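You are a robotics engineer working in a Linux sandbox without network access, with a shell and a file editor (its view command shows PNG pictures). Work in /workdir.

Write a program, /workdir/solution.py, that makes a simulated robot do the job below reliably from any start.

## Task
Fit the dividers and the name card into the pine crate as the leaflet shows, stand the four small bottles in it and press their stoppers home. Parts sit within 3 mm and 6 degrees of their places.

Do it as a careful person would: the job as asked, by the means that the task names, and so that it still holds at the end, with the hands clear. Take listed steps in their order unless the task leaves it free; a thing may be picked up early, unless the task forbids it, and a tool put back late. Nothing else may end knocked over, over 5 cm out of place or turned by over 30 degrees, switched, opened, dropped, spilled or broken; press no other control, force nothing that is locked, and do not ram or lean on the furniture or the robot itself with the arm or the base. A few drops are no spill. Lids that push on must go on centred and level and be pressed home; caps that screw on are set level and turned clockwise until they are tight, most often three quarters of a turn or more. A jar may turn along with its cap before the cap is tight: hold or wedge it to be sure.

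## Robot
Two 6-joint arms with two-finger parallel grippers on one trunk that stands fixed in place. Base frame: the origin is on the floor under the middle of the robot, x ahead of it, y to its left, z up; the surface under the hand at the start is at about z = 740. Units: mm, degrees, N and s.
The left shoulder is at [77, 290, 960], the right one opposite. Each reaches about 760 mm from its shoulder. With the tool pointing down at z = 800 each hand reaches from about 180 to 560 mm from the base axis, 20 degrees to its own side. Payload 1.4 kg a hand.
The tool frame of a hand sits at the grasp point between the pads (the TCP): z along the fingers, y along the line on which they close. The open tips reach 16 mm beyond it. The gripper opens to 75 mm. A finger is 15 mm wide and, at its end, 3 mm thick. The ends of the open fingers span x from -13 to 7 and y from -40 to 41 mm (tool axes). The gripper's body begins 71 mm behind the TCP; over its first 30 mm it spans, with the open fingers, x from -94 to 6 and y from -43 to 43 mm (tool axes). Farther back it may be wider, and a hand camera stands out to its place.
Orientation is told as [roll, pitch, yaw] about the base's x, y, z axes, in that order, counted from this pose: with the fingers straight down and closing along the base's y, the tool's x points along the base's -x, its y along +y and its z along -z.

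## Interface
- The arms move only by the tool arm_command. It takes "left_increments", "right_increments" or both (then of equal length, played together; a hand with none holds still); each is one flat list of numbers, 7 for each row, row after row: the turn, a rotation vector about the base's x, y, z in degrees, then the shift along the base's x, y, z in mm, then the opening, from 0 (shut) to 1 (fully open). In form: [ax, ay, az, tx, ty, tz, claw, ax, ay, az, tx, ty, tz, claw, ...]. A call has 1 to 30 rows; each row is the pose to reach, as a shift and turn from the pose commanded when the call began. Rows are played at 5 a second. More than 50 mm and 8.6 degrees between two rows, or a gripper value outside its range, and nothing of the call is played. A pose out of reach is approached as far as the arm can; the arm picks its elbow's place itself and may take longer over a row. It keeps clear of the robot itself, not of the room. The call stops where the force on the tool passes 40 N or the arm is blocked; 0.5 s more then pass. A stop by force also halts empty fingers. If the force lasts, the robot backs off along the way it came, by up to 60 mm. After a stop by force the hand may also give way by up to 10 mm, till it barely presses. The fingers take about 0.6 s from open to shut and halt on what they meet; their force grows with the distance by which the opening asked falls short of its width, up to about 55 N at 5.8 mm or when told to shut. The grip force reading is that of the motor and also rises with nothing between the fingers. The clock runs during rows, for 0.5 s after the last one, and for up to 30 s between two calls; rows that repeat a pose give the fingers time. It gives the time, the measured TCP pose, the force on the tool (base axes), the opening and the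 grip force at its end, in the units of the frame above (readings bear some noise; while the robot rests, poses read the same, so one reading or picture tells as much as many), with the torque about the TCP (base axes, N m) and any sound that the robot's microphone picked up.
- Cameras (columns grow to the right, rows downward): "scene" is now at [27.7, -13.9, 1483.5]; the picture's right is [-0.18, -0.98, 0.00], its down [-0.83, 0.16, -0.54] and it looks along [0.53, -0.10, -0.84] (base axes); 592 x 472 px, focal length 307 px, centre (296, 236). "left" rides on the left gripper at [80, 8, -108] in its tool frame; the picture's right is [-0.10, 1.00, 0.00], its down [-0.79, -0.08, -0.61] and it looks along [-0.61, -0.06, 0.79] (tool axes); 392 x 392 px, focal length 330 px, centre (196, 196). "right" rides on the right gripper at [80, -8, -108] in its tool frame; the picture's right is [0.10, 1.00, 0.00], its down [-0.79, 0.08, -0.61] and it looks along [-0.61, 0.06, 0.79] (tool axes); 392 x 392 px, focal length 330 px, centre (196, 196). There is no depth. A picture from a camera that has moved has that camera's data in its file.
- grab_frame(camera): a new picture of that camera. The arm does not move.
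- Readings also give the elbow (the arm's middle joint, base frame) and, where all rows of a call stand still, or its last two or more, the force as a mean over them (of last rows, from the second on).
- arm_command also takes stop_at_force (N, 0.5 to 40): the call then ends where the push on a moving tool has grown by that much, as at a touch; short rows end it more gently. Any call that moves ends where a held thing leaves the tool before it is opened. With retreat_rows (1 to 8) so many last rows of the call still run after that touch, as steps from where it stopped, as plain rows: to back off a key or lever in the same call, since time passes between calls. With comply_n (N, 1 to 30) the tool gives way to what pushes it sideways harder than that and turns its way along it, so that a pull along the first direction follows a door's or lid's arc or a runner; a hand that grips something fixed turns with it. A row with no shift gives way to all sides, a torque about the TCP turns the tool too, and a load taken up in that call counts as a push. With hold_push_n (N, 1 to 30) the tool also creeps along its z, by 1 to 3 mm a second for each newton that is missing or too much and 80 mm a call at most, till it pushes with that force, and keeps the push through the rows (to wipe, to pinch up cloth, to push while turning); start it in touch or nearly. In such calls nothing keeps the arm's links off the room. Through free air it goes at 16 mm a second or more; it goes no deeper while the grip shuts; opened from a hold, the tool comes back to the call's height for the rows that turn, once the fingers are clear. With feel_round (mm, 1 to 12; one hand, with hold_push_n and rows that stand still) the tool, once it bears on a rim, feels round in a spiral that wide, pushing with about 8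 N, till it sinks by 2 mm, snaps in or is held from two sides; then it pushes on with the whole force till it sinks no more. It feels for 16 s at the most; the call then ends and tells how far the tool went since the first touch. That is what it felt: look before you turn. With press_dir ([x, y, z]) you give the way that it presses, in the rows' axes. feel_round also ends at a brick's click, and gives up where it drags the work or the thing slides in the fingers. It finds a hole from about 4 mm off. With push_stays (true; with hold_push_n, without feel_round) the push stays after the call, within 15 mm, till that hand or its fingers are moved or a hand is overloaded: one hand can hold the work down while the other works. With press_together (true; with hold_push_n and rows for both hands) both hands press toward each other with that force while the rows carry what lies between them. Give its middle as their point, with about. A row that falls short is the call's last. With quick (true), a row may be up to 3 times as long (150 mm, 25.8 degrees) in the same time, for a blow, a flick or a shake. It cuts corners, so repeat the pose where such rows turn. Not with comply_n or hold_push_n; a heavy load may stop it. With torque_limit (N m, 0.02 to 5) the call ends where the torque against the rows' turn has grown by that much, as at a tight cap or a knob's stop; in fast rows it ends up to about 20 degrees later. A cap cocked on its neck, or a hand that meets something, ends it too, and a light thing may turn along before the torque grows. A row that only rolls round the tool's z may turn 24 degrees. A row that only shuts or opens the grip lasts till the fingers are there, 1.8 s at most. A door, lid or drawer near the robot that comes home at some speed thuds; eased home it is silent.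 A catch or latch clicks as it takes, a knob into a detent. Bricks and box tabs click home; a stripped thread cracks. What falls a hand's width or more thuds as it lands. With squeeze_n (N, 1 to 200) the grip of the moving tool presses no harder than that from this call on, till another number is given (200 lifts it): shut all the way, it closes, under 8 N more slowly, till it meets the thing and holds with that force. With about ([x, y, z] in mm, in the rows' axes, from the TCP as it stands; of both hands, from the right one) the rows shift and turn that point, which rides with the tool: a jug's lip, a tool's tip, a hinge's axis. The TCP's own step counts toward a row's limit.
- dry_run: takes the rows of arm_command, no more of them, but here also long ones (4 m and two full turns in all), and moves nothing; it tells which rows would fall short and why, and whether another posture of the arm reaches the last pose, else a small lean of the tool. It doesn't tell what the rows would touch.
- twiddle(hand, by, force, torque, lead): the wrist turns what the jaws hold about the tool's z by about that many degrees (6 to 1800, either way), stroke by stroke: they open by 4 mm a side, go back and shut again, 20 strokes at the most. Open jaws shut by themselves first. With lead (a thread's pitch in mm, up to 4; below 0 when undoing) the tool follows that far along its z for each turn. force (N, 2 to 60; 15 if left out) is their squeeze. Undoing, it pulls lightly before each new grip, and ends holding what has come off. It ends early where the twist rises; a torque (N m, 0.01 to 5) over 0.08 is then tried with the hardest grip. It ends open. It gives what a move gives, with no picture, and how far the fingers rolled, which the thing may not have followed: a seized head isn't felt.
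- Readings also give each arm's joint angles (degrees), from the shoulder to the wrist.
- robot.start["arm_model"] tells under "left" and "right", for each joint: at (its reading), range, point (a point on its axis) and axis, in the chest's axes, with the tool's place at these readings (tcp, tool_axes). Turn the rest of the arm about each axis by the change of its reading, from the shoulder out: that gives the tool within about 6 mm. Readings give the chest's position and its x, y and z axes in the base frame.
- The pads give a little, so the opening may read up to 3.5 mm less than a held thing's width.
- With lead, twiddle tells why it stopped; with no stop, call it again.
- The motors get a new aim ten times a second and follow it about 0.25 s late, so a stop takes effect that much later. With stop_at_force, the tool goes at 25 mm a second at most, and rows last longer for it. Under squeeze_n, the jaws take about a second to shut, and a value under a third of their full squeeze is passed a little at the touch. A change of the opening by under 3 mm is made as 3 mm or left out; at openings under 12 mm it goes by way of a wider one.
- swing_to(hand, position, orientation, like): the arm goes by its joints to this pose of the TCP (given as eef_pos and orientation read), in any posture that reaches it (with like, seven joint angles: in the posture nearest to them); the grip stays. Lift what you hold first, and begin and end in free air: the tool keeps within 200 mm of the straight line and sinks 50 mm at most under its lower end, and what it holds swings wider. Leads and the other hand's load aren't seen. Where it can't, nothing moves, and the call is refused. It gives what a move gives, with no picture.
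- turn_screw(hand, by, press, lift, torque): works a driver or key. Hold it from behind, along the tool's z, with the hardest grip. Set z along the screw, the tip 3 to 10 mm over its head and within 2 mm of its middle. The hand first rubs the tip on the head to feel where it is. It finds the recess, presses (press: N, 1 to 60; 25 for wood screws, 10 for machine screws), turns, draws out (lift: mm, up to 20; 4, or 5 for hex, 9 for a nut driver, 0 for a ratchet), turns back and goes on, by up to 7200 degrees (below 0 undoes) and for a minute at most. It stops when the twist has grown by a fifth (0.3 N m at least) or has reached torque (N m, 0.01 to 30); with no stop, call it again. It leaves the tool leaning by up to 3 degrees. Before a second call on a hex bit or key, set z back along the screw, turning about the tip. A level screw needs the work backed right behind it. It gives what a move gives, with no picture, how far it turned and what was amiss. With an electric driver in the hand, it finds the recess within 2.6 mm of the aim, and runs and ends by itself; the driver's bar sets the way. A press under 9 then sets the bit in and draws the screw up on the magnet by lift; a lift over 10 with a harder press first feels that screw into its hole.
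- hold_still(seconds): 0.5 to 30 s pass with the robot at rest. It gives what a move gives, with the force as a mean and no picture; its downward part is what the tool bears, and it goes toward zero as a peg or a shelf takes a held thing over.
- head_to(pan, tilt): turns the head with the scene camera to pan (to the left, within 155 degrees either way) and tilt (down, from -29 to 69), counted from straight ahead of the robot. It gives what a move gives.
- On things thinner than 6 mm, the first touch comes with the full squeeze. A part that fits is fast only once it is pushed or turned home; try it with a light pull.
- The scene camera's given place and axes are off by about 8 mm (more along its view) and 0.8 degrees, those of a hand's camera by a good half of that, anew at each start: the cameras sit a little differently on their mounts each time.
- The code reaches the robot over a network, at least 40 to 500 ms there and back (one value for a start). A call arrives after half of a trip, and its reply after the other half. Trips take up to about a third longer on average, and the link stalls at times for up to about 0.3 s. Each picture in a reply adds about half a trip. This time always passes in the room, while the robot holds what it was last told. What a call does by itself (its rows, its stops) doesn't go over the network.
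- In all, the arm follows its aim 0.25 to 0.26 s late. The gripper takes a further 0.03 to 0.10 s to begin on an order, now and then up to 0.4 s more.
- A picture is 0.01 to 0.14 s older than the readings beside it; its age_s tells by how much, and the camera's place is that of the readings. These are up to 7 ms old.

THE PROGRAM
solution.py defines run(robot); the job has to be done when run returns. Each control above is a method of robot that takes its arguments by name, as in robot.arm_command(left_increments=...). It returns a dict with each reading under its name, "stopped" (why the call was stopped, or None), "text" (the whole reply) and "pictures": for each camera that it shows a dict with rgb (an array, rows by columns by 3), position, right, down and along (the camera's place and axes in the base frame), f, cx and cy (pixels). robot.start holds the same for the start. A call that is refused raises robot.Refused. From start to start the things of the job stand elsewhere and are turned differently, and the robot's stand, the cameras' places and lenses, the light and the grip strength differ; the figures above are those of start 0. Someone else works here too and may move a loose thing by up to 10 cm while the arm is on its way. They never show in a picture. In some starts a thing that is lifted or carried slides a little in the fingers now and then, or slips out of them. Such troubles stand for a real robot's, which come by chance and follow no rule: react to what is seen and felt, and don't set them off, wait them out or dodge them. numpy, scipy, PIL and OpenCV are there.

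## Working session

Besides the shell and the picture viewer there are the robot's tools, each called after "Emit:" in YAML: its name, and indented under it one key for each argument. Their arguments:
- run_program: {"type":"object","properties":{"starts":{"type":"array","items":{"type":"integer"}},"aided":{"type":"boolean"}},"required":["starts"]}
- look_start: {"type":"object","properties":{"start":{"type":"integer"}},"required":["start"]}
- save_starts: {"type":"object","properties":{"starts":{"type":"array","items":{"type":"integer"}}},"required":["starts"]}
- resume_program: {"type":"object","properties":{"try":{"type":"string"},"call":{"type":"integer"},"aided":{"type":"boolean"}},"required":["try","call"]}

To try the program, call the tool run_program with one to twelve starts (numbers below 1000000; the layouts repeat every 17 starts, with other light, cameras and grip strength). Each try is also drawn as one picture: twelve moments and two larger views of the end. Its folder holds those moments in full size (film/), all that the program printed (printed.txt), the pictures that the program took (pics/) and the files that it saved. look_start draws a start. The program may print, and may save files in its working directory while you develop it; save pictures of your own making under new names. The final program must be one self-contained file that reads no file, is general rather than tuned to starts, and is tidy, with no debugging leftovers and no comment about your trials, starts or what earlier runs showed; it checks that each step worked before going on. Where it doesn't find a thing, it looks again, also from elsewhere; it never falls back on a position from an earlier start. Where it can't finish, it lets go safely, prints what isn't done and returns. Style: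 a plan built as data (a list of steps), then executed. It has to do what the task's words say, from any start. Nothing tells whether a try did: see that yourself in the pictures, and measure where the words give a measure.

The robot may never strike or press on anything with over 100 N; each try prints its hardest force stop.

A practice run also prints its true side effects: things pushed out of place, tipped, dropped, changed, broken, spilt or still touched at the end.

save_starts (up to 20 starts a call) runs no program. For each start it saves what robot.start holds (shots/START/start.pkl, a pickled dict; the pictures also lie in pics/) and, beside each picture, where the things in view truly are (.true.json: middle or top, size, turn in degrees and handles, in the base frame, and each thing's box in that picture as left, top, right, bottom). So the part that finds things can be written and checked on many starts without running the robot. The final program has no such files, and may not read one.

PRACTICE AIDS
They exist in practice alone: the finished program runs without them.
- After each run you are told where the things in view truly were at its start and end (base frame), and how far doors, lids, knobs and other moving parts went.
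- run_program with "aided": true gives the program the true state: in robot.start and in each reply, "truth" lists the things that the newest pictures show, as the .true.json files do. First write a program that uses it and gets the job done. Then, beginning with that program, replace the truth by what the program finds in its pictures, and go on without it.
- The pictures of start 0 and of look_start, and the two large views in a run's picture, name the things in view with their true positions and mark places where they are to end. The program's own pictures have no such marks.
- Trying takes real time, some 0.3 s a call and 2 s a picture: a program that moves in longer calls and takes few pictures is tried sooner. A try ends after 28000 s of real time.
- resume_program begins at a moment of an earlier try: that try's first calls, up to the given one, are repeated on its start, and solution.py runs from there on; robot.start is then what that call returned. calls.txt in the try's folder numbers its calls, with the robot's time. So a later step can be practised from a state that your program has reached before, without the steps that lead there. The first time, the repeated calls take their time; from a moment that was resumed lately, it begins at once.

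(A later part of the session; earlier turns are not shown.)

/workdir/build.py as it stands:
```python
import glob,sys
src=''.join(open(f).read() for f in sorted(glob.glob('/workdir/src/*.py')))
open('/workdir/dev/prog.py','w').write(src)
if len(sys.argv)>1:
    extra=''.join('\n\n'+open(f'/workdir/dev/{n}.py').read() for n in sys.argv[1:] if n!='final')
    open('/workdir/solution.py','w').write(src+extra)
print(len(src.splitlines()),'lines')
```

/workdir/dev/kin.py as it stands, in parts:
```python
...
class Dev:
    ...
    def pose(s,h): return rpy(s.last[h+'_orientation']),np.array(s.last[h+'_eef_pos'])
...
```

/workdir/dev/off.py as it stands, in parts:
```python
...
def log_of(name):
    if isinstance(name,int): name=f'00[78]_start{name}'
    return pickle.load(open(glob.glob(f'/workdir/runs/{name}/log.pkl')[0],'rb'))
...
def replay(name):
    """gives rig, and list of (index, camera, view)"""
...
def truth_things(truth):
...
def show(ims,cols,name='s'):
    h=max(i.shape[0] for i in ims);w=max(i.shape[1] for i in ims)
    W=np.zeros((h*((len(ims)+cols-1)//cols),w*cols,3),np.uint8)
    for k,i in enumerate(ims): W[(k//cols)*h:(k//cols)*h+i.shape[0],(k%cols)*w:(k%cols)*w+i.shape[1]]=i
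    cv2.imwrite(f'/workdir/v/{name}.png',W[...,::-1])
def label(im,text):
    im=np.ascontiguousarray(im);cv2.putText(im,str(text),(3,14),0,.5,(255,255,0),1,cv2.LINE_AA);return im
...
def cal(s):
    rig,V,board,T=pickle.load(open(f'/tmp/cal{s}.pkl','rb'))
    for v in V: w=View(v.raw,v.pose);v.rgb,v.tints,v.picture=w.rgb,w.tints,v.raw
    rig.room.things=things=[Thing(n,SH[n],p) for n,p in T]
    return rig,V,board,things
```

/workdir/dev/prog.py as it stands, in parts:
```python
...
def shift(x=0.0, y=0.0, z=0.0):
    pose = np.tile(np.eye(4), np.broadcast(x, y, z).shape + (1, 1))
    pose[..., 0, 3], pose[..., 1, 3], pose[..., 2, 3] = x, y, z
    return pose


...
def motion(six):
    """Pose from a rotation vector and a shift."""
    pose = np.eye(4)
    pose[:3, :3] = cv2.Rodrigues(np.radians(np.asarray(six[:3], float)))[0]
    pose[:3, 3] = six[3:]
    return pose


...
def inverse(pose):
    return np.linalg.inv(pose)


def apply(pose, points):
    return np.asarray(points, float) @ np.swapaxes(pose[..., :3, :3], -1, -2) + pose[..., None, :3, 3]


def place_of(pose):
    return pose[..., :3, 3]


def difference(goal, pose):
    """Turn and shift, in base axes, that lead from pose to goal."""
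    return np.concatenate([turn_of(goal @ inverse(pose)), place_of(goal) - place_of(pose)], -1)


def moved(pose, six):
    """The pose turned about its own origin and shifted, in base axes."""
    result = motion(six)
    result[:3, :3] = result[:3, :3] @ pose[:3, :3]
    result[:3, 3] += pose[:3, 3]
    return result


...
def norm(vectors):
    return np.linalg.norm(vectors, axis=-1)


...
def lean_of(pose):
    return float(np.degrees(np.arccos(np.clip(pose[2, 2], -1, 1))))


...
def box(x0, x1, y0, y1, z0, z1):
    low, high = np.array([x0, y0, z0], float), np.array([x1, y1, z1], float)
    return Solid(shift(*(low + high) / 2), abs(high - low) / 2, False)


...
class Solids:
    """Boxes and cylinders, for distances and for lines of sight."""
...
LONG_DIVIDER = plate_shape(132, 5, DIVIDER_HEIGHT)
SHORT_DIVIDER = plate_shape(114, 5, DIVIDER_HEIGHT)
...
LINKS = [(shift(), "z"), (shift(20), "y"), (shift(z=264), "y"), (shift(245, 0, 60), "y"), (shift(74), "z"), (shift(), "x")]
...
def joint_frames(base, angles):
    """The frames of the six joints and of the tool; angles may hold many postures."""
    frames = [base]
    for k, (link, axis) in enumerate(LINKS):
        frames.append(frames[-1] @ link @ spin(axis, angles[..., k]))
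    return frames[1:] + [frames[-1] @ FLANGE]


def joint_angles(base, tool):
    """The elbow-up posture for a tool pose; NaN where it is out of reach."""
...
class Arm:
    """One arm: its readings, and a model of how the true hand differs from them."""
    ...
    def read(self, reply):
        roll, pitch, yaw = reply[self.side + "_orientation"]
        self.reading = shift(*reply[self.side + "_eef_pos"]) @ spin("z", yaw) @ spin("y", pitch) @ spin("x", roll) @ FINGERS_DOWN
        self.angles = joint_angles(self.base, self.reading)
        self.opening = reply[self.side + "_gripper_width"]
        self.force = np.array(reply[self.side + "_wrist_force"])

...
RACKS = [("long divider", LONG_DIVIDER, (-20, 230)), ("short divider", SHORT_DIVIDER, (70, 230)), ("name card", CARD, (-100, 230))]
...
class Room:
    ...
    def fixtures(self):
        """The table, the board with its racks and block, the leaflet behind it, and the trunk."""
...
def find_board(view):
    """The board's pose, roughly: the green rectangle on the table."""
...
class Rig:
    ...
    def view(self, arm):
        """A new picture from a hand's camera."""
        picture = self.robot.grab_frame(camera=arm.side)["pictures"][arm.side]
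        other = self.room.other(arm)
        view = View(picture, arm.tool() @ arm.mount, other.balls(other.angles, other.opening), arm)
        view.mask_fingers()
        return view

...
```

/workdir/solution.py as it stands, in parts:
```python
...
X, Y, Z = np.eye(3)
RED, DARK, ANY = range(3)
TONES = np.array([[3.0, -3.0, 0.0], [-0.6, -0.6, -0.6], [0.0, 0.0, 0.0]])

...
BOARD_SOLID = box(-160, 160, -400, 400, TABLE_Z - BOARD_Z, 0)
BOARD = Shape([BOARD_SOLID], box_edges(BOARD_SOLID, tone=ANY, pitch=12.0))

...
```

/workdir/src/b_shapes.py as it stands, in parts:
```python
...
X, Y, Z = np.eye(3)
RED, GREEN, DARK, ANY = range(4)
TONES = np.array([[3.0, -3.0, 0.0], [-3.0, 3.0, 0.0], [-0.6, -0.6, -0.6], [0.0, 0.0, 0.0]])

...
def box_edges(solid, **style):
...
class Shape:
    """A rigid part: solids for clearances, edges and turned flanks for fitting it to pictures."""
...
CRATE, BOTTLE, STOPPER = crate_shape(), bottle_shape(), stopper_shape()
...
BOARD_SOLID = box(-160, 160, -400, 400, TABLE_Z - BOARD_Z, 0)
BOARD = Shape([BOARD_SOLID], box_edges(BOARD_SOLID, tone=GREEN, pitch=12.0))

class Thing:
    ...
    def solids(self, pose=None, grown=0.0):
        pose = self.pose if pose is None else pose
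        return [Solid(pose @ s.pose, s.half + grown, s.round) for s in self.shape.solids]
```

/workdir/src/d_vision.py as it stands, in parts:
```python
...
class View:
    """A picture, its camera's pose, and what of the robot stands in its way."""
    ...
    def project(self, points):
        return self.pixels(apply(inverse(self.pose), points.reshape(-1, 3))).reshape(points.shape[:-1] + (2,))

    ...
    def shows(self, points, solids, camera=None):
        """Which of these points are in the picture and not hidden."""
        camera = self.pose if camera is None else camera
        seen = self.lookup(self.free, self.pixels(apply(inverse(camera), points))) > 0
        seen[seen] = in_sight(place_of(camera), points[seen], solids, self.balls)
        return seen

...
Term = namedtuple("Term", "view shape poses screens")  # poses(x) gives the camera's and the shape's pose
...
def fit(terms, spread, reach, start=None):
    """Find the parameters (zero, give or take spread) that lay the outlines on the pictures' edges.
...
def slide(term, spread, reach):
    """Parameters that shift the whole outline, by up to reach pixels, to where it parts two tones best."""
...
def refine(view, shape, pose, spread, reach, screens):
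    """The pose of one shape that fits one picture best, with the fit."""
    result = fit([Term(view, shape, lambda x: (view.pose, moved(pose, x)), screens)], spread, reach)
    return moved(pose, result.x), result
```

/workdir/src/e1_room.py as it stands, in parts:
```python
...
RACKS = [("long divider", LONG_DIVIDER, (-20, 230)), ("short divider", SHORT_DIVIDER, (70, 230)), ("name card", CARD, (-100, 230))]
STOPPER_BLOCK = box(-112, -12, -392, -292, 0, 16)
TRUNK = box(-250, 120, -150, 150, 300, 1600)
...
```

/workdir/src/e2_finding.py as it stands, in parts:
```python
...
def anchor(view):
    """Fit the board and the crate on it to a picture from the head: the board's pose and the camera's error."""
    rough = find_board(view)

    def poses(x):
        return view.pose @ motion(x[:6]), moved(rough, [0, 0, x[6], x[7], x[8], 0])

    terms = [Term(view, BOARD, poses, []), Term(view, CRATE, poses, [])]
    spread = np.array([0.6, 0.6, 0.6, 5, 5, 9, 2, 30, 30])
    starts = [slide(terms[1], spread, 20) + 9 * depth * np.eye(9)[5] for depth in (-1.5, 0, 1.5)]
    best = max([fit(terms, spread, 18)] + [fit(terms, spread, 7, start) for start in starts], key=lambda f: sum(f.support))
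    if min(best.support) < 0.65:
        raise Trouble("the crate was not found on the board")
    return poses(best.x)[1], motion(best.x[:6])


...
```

```bash
cd /workdir; python3 - <<'E'
s=open('src/b_shapes.py').read()
s=s.replace("RED, DARK, ANY = range(3)\nTONES = np.array([[3.0, -3.0, 0.0], [-0.6, -0.6, -0.6], [0.0, 0.0, 0.0]])","RED, GREEN, DARK, ANY = range(4)\nTONES = np.array([[3.0, -3.0, 0.0], [-3.0, 3.0, 0.0], [-0.6, -0.6, -0.6], [0.0, 0.0, 0.0]])")
s=s.replace("box_edges(BOARD_SOLID, tone=ANY, pitch=12.0)","box_edges(BOARD_SOLID, tone=GREEN, pitch=12.0)")
open('src/b_shapes.py','w').write(s)
E
python3 build.py; cd dev; cat > t16.py <<'E'
from off import *
def anchor2(view,plates,multi):
    rough = find_board(view)
    def poses(x): return view.pose @ motion(x[:6]), moved(rough, [0, 0, x[6], x[7], x[8], 0])
    terms = [Term(view, BOARD, poses, []), Term(view, CRATE, poses, [])]
    if plates: terms+=[Term(view,s,lambda x,xy=xy:(poses(x)[0],poses(x)[1]@shift(*xy)),[]) for _,s,xy in RACKS]
    spread = np.array([0.6, 0.6, 0.6, 5, 5, 9, 2, 30, 30])
    starts = [slide(terms[1], spread, 20) + 9 * depth * np.eye(9)[5] for depth in (-1.5, 0, 1.5)]*multi
    best = max([fit(terms, spread, 18)] + [fit(terms, spread, 7, start) for start in starts], key=lambda f: sum(f.count))
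    return poses(best.x)[1], motion(best.x[:6]),best
for s in range(17,34):
    rig,V,T=replay(s);board,things=truth_things(T);v=[v for v in V if v.cam=='scene'][0];o=''
    for pl,mu in ((0,0),(0,1),(1,1)):
        b,e,f=anchor2(v,pl,mu);w=copy=View(v.raw,board@inverse(b)@v.pose@e)
        err=[norm(refine(w,STOPPER,t.pose,[.1]*3+[8,8,.1],9,[])[1].x[3:]) for t in things if t.shape is STOPPER and lean_of(t.pose)<5]
        o+=' | %.1f %.2f %.2f z%3.0f'%(np.median(err),f.support[0],f.support[1],f.x[5])
    print(s,o)
# block
for s in (18,19,20,24,25):
    rig,V,board,things=cal(s)
    for v in V:
        if v.cam=='right' and v.shows(apply(board,[(-60,-345,17),(-100,-380,17),(-20,-310,17)]),Solids(rig.room.solids())).all() and norm(place_of(v.pose)-apply(board,[(-60,-345,17)]))<400:
            best=None
            for h in (40,45,50):
              for z in (14,18,22):
                so=box(-h,h,-h,h,0,z);sh=Shape([so],box_edges(so,crease=True))
                p,f=refine(v,sh,board@shift(-60,-345),[.1,.1,1,8,8,1],12,rig.room.solids())
                if best is None or f.support[0]>best[0]: best=(round(f.support[0],2),h,z,f.x[2:])
            print(s,v.index,best)
E
python3 t16.py
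```

```text
1044 lines
17  | 2.8 0.90 0.92 z-12 | 2.8 0.90 0.92 z-12 | 2.7 0.91 0.93 z-12
18  | 0.5 0.95 0.90 z  6 | 0.5 0.95 0.90 z  6 | 0.6 0.95 0.90 z  2
19  | 0.9 0.95 0.91 z 17 | 0.9 0.95 0.91 z 17 | 0.8 0.93 0.91 z 17
20  | 0.5 0.93 0.90 z 14 | 0.5 0.93 0.90 z 14 | 2.8 0.85 0.92 z  9
21  | 0.6 0.91 0.94 z-13 | 0.6 0.91 0.94 z-13 | 0.8 0.91 0.94 z-12
22  | 0.6 0.94 1.00 z 15 | 0.6 0.94 1.00 z 15 | 0.5 0.92 1.00 z 10
23  | 0.5 0.96 0.85 z 11 | 0.5 0.96 0.86 z 11 | 0.6 0.83 0.85 z  8
24  | 1.6 0.87 1.00 z  4 | 1.6 0.87 1.00 z  4 | 0.9 0.89 1.00 z -2
25  | 0.8 0.90 0.78 z  4 | 0.8 0.90 0.78 z  4 | 0.7 0.89 0.79 z -0
26  | 0.7 0.89 0.94 z -4 | 0.6 0.93 0.94 z -5 | 0.6 0.90 0.94 z -3
27  | 0.4 0.95 1.00 z  4 | 0.4 0.95 1.00 z  4 | 0.4 0.95 1.00 z  4
28  | 0.8 0.95 0.94 z  9 | 0.8 0.95 0.94 z  9 | 1.1 0.96 0.95 z  7
29  | 0.6 0.96 0.95 z  1 | 0.6 0.96 0.95 z  1 | 0.8 0.96 0.96 z  1
30  | 0.2 0.94 0.89 z 11 | 0.2 0.94 0.89 z 11 | 0.3 0.93 0.91 z 12
31  | 0.7 0.88 0.95 z 15 | 0.9 0.91 0.96 z 15 | 0.9 0.89 0.91 z 11
32  | 1.0 0.90 0.89 z -3 | 1.0 0.91 0.89 z -3 | 0.7 0.91 0.89 z -2
33  | 1.3 0.94 0.86 z -4 | 1.3 0.94 0.86 z -4 | 1.3 0.94 0.84 z -7
18 34 (np.float64(0.64), 50, 18, array([-0.19, -0.05, -6.23, -0.88]))
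20 34 (np.float64(0.63), 45, 22, array([ 0.34,  2.6 ,  0.54, -0.38]))
24 29 (np.float64(0.77), 40, 18, array([-0.37,  8.98, -1.5 , -0.16]))
25 35 (np.float64(0.64), 50, 18, array([-0.13,  2.7 , -5.97,  0.07]))
```

```bash
cd /workdir/dev; cat > t17.py <<'E'
from off import *
W=[]
for s in range(17,34):
    rig,V,board,things=cal(s)
    for v in V:
        if v.cam=='right' and v.shows(apply(board,[(-60,-345,19),(-90,-380,19),(-20,-310,19)]),Solids(rig.room.solids())).all() and norm(place_of(v.pose)-apply(board,[(-60,-345,17)]))<400: W.append((v,board,rig.room.solids()))
print(len(W))
for hx in (41,42,43,44,46):
  for hy in (40,42,44):
    so=box(-hx,hx,-hy,hy,0,18);sh=Shape([so],box_edges(so,crease=True))
    F=[refine(v,sh,b@shift(-55,-347),[.1,.1,1,6,6,1],10,sc)[1] for v,b,sc in W]
    print(hx,hy,'%.2f'%np.mean([f.support[0] for f in F]),np.median([f.x[3:] for f in F],0))
E
python3 t17.py
```

```text
9
41 40 0.45 [ 2.97  3.11 -0.04]
41 42 0.57 [ 2.85  4.84 -0.2 ]
41 44 0.46 [2.89 4.84 0.03]
42 40 0.48 [1.77 3.15 0.06]
42 42 0.56 [ 1.84  4.95 -0.24]
42 44 0.47 [ 1.79  4.45 -0.03]
43 40 0.47 [ 1.09  3.05 -0.12]
43 42 0.59 [ 1.14  4.78 -0.25]
43 44 0.48 [ 0.98  4.74 -0.07]
44 40 0.48 [-0.01  3.2  -0.07]
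44 42 0.58 [ 0.15  4.88 -0.19]
44 44 0.48 [-1.45  4.48 -0.03]
46 40 0.53 [-3.    3.14 -0.05]
46 42 0.64 [-2.85  4.95  0.04]
46 44 0.54 [-3.    4.87 -0.02]
```

```bash
cd /workdir; sed -i 's/STOPPER_BLOCK = box(-112, -12, -392, -292, 0, 16)/STOPPER_BLOCK = box(-108, -11, -384, -300, 0, 18)/' src/e1_room.py; sed -i 's/key=lambda f: sum(f.support))/key=lambda f: sum(f.count))/' src/e2_finding.py; python3 build.py; cd dev; cat >> off.py <<'E'
def jac(base,q):
    F=joint_frames(base,q);J=np.zeros((6,6))
    for k,(_,n) in enumerate(LINKS):
        a=F[k][:3,'xyz'.index(n)];J[:3,k]=a;J[3:,k]=np.cross(a,place_of(F[6])-place_of(F[k]))/1000
    return J
def commands(log):
    """(index, side, commanded angles, read angles, joint torques from the wrench, reply)"""
    A={h:Arm(h,log[0][2]) for h in ('left','right')};out=[]
    for i,(n,k,o) in enumerate(log):
        if n!='arm_command': continue
        for h,a in A.items():
            if h+'_increments' in k:
                r=np.reshape(k[h+'_increments'],(-1,7));a.aim=moved(a.aim,r[-1,:6]);a.read(o)
                if o['stopped']: a.aim=a.reading;continue
                tau=jac(a.base,a.angles).T@np.r_[o[h+'_wrist_torque'],o[h+'_wrist_force']]
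                out.append((i,h,joint_angles(a.base,a.aim),a.angles,tau,o))
    return out
E
python3 - <<'E'
from off import *
D=[];Tq=[]
for s in range(17,34):
    for i,h,c,q,tau,o in commands(log_of(s)):
        if abs(c-q).max()<1.5: D.append(c-q);Tq.append(tau)
D=np.array(D);Tq=np.array(Tq);print(len(D),D.mean(0),D.std(0),Tq.mean(0),Tq.std(0))
for k in range(6):
    p=np.polyfit(np.radians(D[:,k]),Tq[:,k],1);print(k,p,np.corrcoef(D[:,k],Tq[:,k])[0,1])
log=log_of('004_start7')
for i,h,c,q,tau,o in commands(log):
    if abs(c-q).max()>1.2: print(i,h,c-q,tau,o[h+'_wrist_force'])
E
```

```text
1044 lines
329 [ 0.02  0.09  0.   -0.04  0.   -0.  ] [0.23 0.37 0.43 0.33 0.28 0.31] [0.02 0.02 0.04 0.04 0.   0.  ] [0.26 0.33 0.6  0.48 0.1  0.08]
0 [-10.41   0.03] -0.15752393561534628
1 [-2.08  0.02] -0.04032900507719242
2 [-19.58   0.04] -0.24460953433510574
3 [5.69 0.04] 0.06925730257054728
4 [0.43 0.  ] 0.02041095306531929
5 [-3.89  0.  ] -0.2771845774504892
9 left [-0.18  0.22  0.67 -1.28  0.57 -0.17] [-0.07 -1.32 -0.61  0.02 -0.09  0.02] [-1.1, 0.6, 3.8]
11 left [ 0.5   1.84 -2.81 -8.96  0.8  -1.62] [-0.2  -0.78  1.52  2.19 -0.16  0.31] [-7.8, 3.9, 3.8]
13 left [ 1.34  1.5   0.62 -8.23  4.34 -2.63] [-1.71 -3.1  -0.96  0.91 -0.88  0.31] [-4.7, -1.5, 7.7]
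15 left [ -0.55   1.17  -0.49 -11.11  -1.08   2.82] [ 0.52 -0.76  1.2   2.04  0.12 -0.48] [-6.9, 4.2, 3.3]
19 left [-0.04  0.93 -1.67  1.31  0.06 -0.18] [-0.42 -0.14 -0.21 -0.2  -0.14 -0.01] [0.6, -0.9, 0.3]
37 right [-0.24  0.83  0.61  2.69  0.92  0.72] [-0.08 -0.14  0.68  0.96 -0.17 -0.12] [-3.8, -2.0, 1.3]
```

```bash
cd /workdir/dev; python3 - <<'E'
from off import *
np.set_printoptions(precision=2,suppress=True,linewidth=220)
R={}
for s in range(17,34):
    log=log_of(s);A={h:Arm(h,log[0][2]) for h in ('left','right')}
    for i,(n,k,o) in enumerate(log):
        if n!='arm_command': continue
        for h,a in A.items():
            if h+'_increments' in k:
                r=np.reshape(k[h+'_increments'],(-1,7));Q=np.array([joint_angles(a.base,moved(a.aim,x[:6])) for x in r]);a.aim=moved(a.aim,r[-1,:6]);a.read(o)
                if len(r)<7 or len(r)==30: continue
                v=(Q[-4]-Q[-6])/2
                R.setdefault((s,h),[]).append((v,(Q[-1]-a.angles)*np.sign(v)))
for key in list(R)[:8]:
    V,D=map(np.array,zip(*R[key]));D[abs(V)<.15]=np.nan
    print(key,np.nanmean(D,0),np.nanstd(D,0))
V,D=map(np.array,zip(*sum(R.values(),[])))
for lo,hi in ((.1,.3),(.3,1),(1,2),(2,4),(4,20)):
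    E=np.where((abs(V)>lo)&(abs(V)<=hi),D,np.nan);print(lo,hi,np.nanmean(E,0),np.nanstd(E,0))
for name in ('005_start7','006_start7'):
    log=log_of(name)
    for i,h,c,q,tau,o in commands(log)[:60]:
        r=np.reshape(log[i][1][h+'_increments'],(-1,7))
        if name[2]=='6': print(name,i,h,len(r),c-q)
E
```

```text
(17, 'left') [0.29 0.54 0.12 0.18 0.22 0.1 ] [0.24 0.2  0.29 0.18 0.17 0.15]
(17, 'right') [0.27 0.51 0.38 0.24 0.16 0.39] [0.16 0.18 0.43 0.19 0.09 0.3 ]
(18, 'left') [0.11 0.23 0.19 0.14 0.2  0.19] [0.1  0.19 0.3  0.26 0.11 0.22]
(18, 'right') [0.16 0.29 0.17 0.32 0.21 0.21] [0.07 0.17 0.41 0.27 0.16 0.14]
(19, 'right') [0.05 0.22 0.2  0.25 0.27 0.28] [0.17 0.17 0.26 0.34 0.16 0.19]
(19, 'left') [0.19 0.29 0.2  0.27 0.24 0.23] [0.1  0.32 0.55 0.35 0.17 0.13]
(20, 'right') [0.18 0.37 0.42 0.23 0.22 0.23] [0.08 0.26 0.38 0.19 0.16 0.18]
(20, 'left') [0.18 0.27 0.11 0.11 0.27 0.25] [0.11 0.09 0.21 0.21 0.09 0.13]
0.1 0.3 [0.14 0.27 0.14 0.08 0.13 0.03] [0.14 0.31 0.41 0.3  0.15 0.08]
0.3 1 [0.14 0.26 0.2  0.16 0.21 0.15] [0.09 0.24 0.78 0.33 0.16 0.12]
1 2 [0.17 0.39 0.16 0.2  0.25 0.25] [0.12 0.25 0.38 0.31 0.15 0.24]
2 4 [0.18 0.43 0.39 0.32 0.25 0.27] [0.17 0.61 0.45 0.59 0.12 0.2 ]
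4 20 [0.23  nan 0.13 0.24 0.37 0.27] [0.18  nan 0.52 0.24 0.16 0.16]
006_start7 1 left 11 [-0.08  0.01 -0.72  0.41 -0.01  0.31]
006_start7 2 left 30 [ 0.25  0.07  0.03 -0.11 -0.18 -0.04]
006_start7 3 right 13 [-0.02 -0.32 -0.17  0.09 -0.01  0.3 ]
006_start7 4 right 9 [-0.18 -0.24  0.36 -0.32  0.06  0.11]
006_start7 5 left 22 [-0.23  0.38 -0.41 -0.07  0.05  0.22]
006_start7 9 left 1 [-0.16  0.25 -0.14 -0.03  0.25 -0.1 ]
006_start7 10 left 1 [-0.01  0.5  -0.19  0.24  0.06  0.02]
006_start7 11 left 1 [ 0.07  0.42 -0.3   0.29  0.31  0.16]
006_start7 12 left 1 [ 0.1   0.59 -0.53  0.55  0.27  0.19]
006_start7 13 left 1 [ 0.23  0.36 -0.32  0.27  0.14  0.17]
006_start7 14 left 1 [ 0.16  0.19 -0.02  0.06  0.02  0.13]
006_start7 15 left 1 [ 0.18 -0.09 -0.28  0.01 -0.18 -0.04]
006_start7 16 left 1 [-0.05 -0.26 -0.37 -0.01  0.01 -0.2 ]
006_start7 17 left 1 [-0.1  -0.35  0.15 -0.2   0.05 -0.22]
006_start7 18 left 1 [-0.13 -0.27 -0.11  0.11 -0.18 -0.16]
006_start7 19 left 1 [-0.16 -0.44  0.09 -0.33 -0.15 -0.14]
006_start7 20 left 1 [-0.26 -0.52 -0.15 -0.18 -0.11 -0.12]
006_start7 21 left 1 [-0.21 -0.25 -0.29  0.16 -0.09 -0.04]
006_start7 22 left 1 [-0.12 -0.26 -0.25 -0.02 -0.08  0.07]
006_start7 23 left 1 [-0.29 -0.36 -0.13 -0.23 -0.04  0.03]
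006_start7 24 left 4 [ 0.21  0.14 -0.06 -0.03 -0.33 -0.01]
006_start7 25 left 10 [ 0.08  0.07 -0.09 -0.02  0.07  0.01]
006_start7 26 left 5 [ 0.17 -0.2  -0.25  0.19  0.21  0.34]
006_start7 27 left 9 [ 0.1  -0.01 -0.08  0.13 -0.15 -0.04]
006_start7 28 left 4 [-0.2   0.44 -0.46  0.3  -0.11 -0.21]
006_start7 29 left 19 [-0.06  0.04 -0.06  0.09  0.14 -0.08]
006_start7 30 left 4 [-0.17 -0.54  0.36 -0.24  0.26  0.12]
006_start7 31 left 17 [-0.06  0.13 -0.27  0.16  0.06  0.17]
006_start7 32 left 5 [ 0.17  0.42 -0.22 -0.01 -0.37 -0.23]
006_start7 33 left 2 [ 0.31  0.46 -0.49  0.29 -0.47 -0.06]
006_start7 34 left 2 [ 0.32  0.4  -0.55  0.38 -0.51  0.05]
006_start7 35 left 2 [ 0.18  0.34 -0.48  0.42 -0.27  0.04]
006_start7 36 left 2 [ 0.11  0.35 -0.46  0.42 -0.12  0.09]
006_start7 37 left 4 [-0.14 -0.3   0.04  0.02  0.23 -0.14]
006_start7 38 left 2 [-0.2  -0.63  0.06 -0.13  0.44 -0.27]
006_start7 39 left 2 [-0.17 -0.48  0.15 -0.2   0.36 -0.33]
006_start7 40 left 2 [-0.2  -0.36  0.08 -0.07  0.4  -0.53]
006_start7 41 left 2 [-0.27 -0.19 -0.15  0.13  0.43 -0.21]
006_start7 42 left 4 [-0.12  0.35 -0.35 -0.18  0.01  0.05]
006_start7 43 left 2 [-0.18  0.19 -0.18 -0.01  0.1  -0.1 ]
006_start7 44 left 2 [-0.23  0.04 -0.35  0.19  0.21 -0.24]
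006_start7 45 left 2 [-0.27 -0.08 -0.56  0.3   0.24 -0.31]
006_start7 46 left 2 [-0.28 -0.25 -0.15 -0.01  0.32 -0.3 ]
006_start7 47 left 21 [ 0.1  -0.48 -0.21 -0.24  0.42 -0.34]
006_start7 48 left 5 [ 0.08 -0.32 -0.12 -0.29  0.46 -0.35]
006_start7 50 left 5 [ 0.06 -0.29  0.23 -0.36  0.41 -0.26]
006_start7 52 left 5 [ 0.03 -0.23  0.1  -0.1   0.45 -0.28]
006_start7 54 left 5 [-0.   -0.1  -0.08  0.05  0.44 -0.15]
006_start7 56 left 5 [ 0.06 -0.18  0.32 -0.35  0.17  0.1 ]
006_start7 58 right 18 [ 0.09  0.34 -0.33 -0.3   0.21 -0.27]
006_start7 59 right 5 [ 0.16  0.3  -0.32 -0.18  0.08 -0.16]
006_start7 61 right 5 [ 0.2   0.04  0.08 -0.33 -0.02 -0.06]
006_start7 63 right 5 [ 0.22  0.11 -0.   -0.21 -0.11  0.02]
006_start7 65 right 5 [ 0.15  0.09  0.01 -0.21  0.01 -0.1 ]
006_start7 67 right 5 [ 0.12  0.09  0.04 -0.23  0.03 -0.12]
006_start7 69 right 11 [ 0.15  0.17 -0.29  0.3   0.33 -0.14]
006_start7 70 left 15 [-0.2   0.46 -0.23  0.24  0.16 -0.1 ]
006_start7 72 left 6 [-0.1   0.09 -0.03 -0.03  0.09  0.  ]
006_start7 74 left 19 [-0.26 -0.12  0.25 -0.11  0.22  0.24]
006_start7 76 left 6 [-0.08 -0.17  0.08 -0.08  0.15  0.02]<stdin>:19: RuntimeWarning: Mean of empty slice
numpy/lib/_nanfunctions_impl.py:2015: RuntimeWarning: Degrees of freedom <= 0 for slice.
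  var = nanvar(a, axis=axis, dtype=dtype, out=out, ddof=ddof,
```

```bash
cd /workdir/dev; python3 - <<'E'
from off import *
log=log_of('006_start7');A={h:Arm(h,log[0][2]) for h in ('left','right')}
for i,(n,k,o) in enumerate(log):
    if n!='arm_command': continue
    for h,a in A.items():
        if h+'_increments' in k:
            r=np.reshape(k[h+'_increments'],(-1,7));Q=np.array([joint_angles(a.base,moved(a.aim,x[:6])) for x in r]);a.aim=moved(a.aim,r[-1,:6]);a.read(o)
            if i in (25,27,29,31,72,76): print(i,(Q-Q[-1])[0],(Q-Q[-1])[:,2],difference(a.aim,a.reading)[3:])
E
```

```text
25 [1.2 1.2 1.2 1.2 1.2 1.2] [ 1.2  -1.    0.85 -0.7   0.55 -0.45  0.35 -0.25  0.15  0.  ] [ 0.45  0.84 -0.09]
27 [0.9 0.9 0.9 0.9 0.9 0.9] [ 0.9 -0.8  0.7 -0.6  0.5 -0.4  0.3 -0.2  0. ] [-0.26  0.3   0.36]
29 [1.2 1.2 1.2 1.2 1.2 1.2] [ 1.2   1.2  -1.   -1.    0.85  0.85 -0.7  -0.7   0.55  0.55 -0.45 -0.45  0.35  0.35 -0.25 -0.25  0.15  0.15  0.  ] [-0.2  -0.07 -0.06]
31 [0.9 0.9 0.9 0.9 0.9 0.9] [ 0.9  0.9 -0.8 -0.8  0.7  0.7 -0.6 -0.6  0.5  0.5 -0.4 -0.4  0.3  0.3 -0.2 -0.2  0. ] [ 0.58 -0.25  0.29]
72 [ 0.  0. -0.  0.  0.  0.] [-0.  0.  0.  0.  0.  0.] [ 0.1 -0.4 -0.5]
76 [0. 0. 0. 0. 0. 0.] [0. 0. 0. 0. 0. 0.] [ 0.  -0.1  0.7]
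```

```bash
cd /workdir/dev; python3 - <<'E'
from off import *
log=log_of('006_start7')
for i in (70,72,74,76):
    n,k,o=log[i];print(i,{a:(b if 'incre' not in a else np.reshape(b,(-1,7))[[0,-1]]) for a,b in k.items()},o['left_eef_pos'],o['left_gripper_width'],o['left_gripper_force'])
print(log[76][2]['text'][:700]);print(log[76][2].keys())
E
```

```text
70 {'left_increments': array([[  -1.4 ,    4.11,   -0.46,   -5.2 ,  -17.95,  -17.5 ,    1.  ],
       [  -0.  ,   45.  ,    0.  , -120.  , -160.  , -140.  ,    1.  ]]), 'cmd': {'left': (array([[-1., -0., -0.],
       [-0.,  1.,  0.],
       [ 0.,  0., -1.]]), array([400., 170., 960.])), 'right': (array([[-0.15, -0.97,  0.21],
       [-0.55,  0.26,  0.79],
       [-0.82,  0.  , -0.57]]), array([ 420.,  -60., 1060.]))}} [400.4, 170.8, 961.8] 75.1 0.0
72 {'left_increments': array([[-0., -0.,  0.,  0.,  0.,  0.,  0.],
       [-0., -0.,  0.,  0.,  0.,  0.,  0.]]), 'cmd': {'left': (array([[-1., -0.,  0.],
       [-0.,  1., -0.],
       [-0., -0., -1.]]), array([400., 170., 960.])), 'right': (array([[-0.15, -0.97,  0.21],
       [-0.55,  0.26,  0.79],
       [-0.82,  0.  , -0.57]]), array([ 420.,  -60., 1060.]))}} [399.9, 170.4, 960.5] 0.0 35.3
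74 {'left_increments': array([[ -0.  ,  -0.  ,  -3.  ,  -0.72,   0.19,   0.  ,   1.  ],
       [  0.  ,  -0.  , -45.  ,   0.  ,  -0.  ,   0.  ,   1.  ]]), 'cmd': {'left': (array([[-0.71,  0.71,  0.  ],
       [ 0.71,  0.71, -0.  ],
       [-0.  ,  0.  , -1.  ]]), array([400., 170., 960.])), 'right': (array([[-0.15, -0.97,  0.21],
       [-0.55,  0.26,  0.79],
       [-0.82,  0.  , -0.57]]), array([ 420.,  -60., 1060.]))}} [400.7, 170.6, 960.2] 74.5 0.1
76 {'left_increments': array([[-0., -0.,  0.,  0.,  0.,  0.,  0.],
       [ 0.,  0.,  0.,  0.,  0.,  0.,  0.]]), 'cmd': {'left': (array([[-0.71,  0.71,  0.  ],
       [ 0.71,  0.71, -0.  ],
       [-0.  ,  0.  , -1.  ]]), array([400., 170., 960.])), 'right': (array([[-0.15, -0.97,  0.21],
       [-0.55,  0.26,  0.79],
       [-0.82,  0.  , -0.57]]), array([ 420.,  -60., 1060.]))}} [400.0, 170.1, 959.3] 0.0 37.2
time_s: 135.9
left_eef_pos: [400.0, 170.1, 959.3]
left_orientation: [-0.2, 0.1, -44.9]
left_wrist_force: [2.0, -1.1, 0.0]
left_mean force: [1.86, -0.49, 0.88]
left_wrist_torque: [0.0, 0.02, -0.01]
left_gripper_width: 0.0
left_gripper_force: 37.2
left_joint angles: [23.3, 30.3, 0.0, 70.9, 79.0, 89.8, -21.5]
left_elbow: [200.1, 239.1, 1187.7]
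right_eef_pos: [421.2, -61.2, 1060.1]
right_orientation: [-0.4, -55.0, 75.0]
right_wrist_force: [-1.6, -0.2, 0.0]
right_mean force: [-0.99, -0.44, -0.81]
right_wrist_torque: [-0.01, -0.03, -0.03]
right_gripper_width: 75.1
right_gripper_force: 0.0
right_joint angles: [21.7, 8.1, 0.0, 89.7, 41.4, 49.3, -37.3]
right_elbow: [113.0, -278.8, 1221.0]
left joints
dict_keys(['stopped', 'text', 'time_s', 'left_eef_pos', 'left_orientation', 'left_wrist_force', 'left_mean force', 'left_wrist_torque', 'left_gripper_width', 'left_gripper_force', 'left_joint angles', 'left_elbow', 'right_eef_pos', 'right_orientation', 'right_wrist_force', 'right_mean force', 'right_wrist_torque', 'right_gripper_width', 'right_gripper_force', 'right_joint angles', 'right_elbow', "left joints allow a turn about the tool's z of", 'chest position', 'chest axes', 'head pan, tilt', 'pictures'])
```

```bash
cd /workdir/dev; cat > t18.py <<'E'
from off import *
out={LONG_DIVIDER:[],SHORT_DIVIDER:[]}
for s in range(17,34):
    rig,V,board,things=cal(s);room=rig.room
    for v in V:
        if v.cam!='left': continue
        for t in things[1:3]:
            e=place_of(inverse(t.pose)@v.pose);d=norm(e-(0,0,40));c=abs(e[0])/d
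            P=apply(t.pose,[(np.sign(e[0])*3,0,z) for z in ((45,73) if t.shape is LONG_DIVIDER else (16,40))])
            if c>.4 and d<380 and v.shows(P,Solids(room.solids([t]))).all():
                p,f=refine(v,t.shape,t.pose,[.3,.3,.3,3,3,3],6,room.solids([t])+room.fixtures()[5:8])
                y,z=np.meshgrid(np.arange(-20,20,.125),np.arange(80,-5,-.125))
                px=v.project(apply(p,np.c_[np.full(y.size,np.sign(e[0])*2.5),y.ravel(),z.ravel()])).reshape(y.shape+(2,))
                im=np.clip((cv2.remap(v.rgb,(px-.5).astype(np.float32),None,cv2.INTER_CUBIC)-12)*1.6,0,255).astype(np.uint8)
                for k in range(0,80,10): im[int((80-k)*8),:10]=(0,255,255)
                for k in (-5,-2.5,2.5,5): im[::16,int((k+20)*8)]=(0,255,255)
                out[t.shape].append((d/c,label(im,f'{s}.{v.index} '+str(e.round()))))
ims=[]
for k in out: ims+=[a[1] for a in sorted(out[k],key=lambda a:a[0])[:3]]
show(ims,6)
E
python3 t18.py && echo ok
```

```text
ok
```

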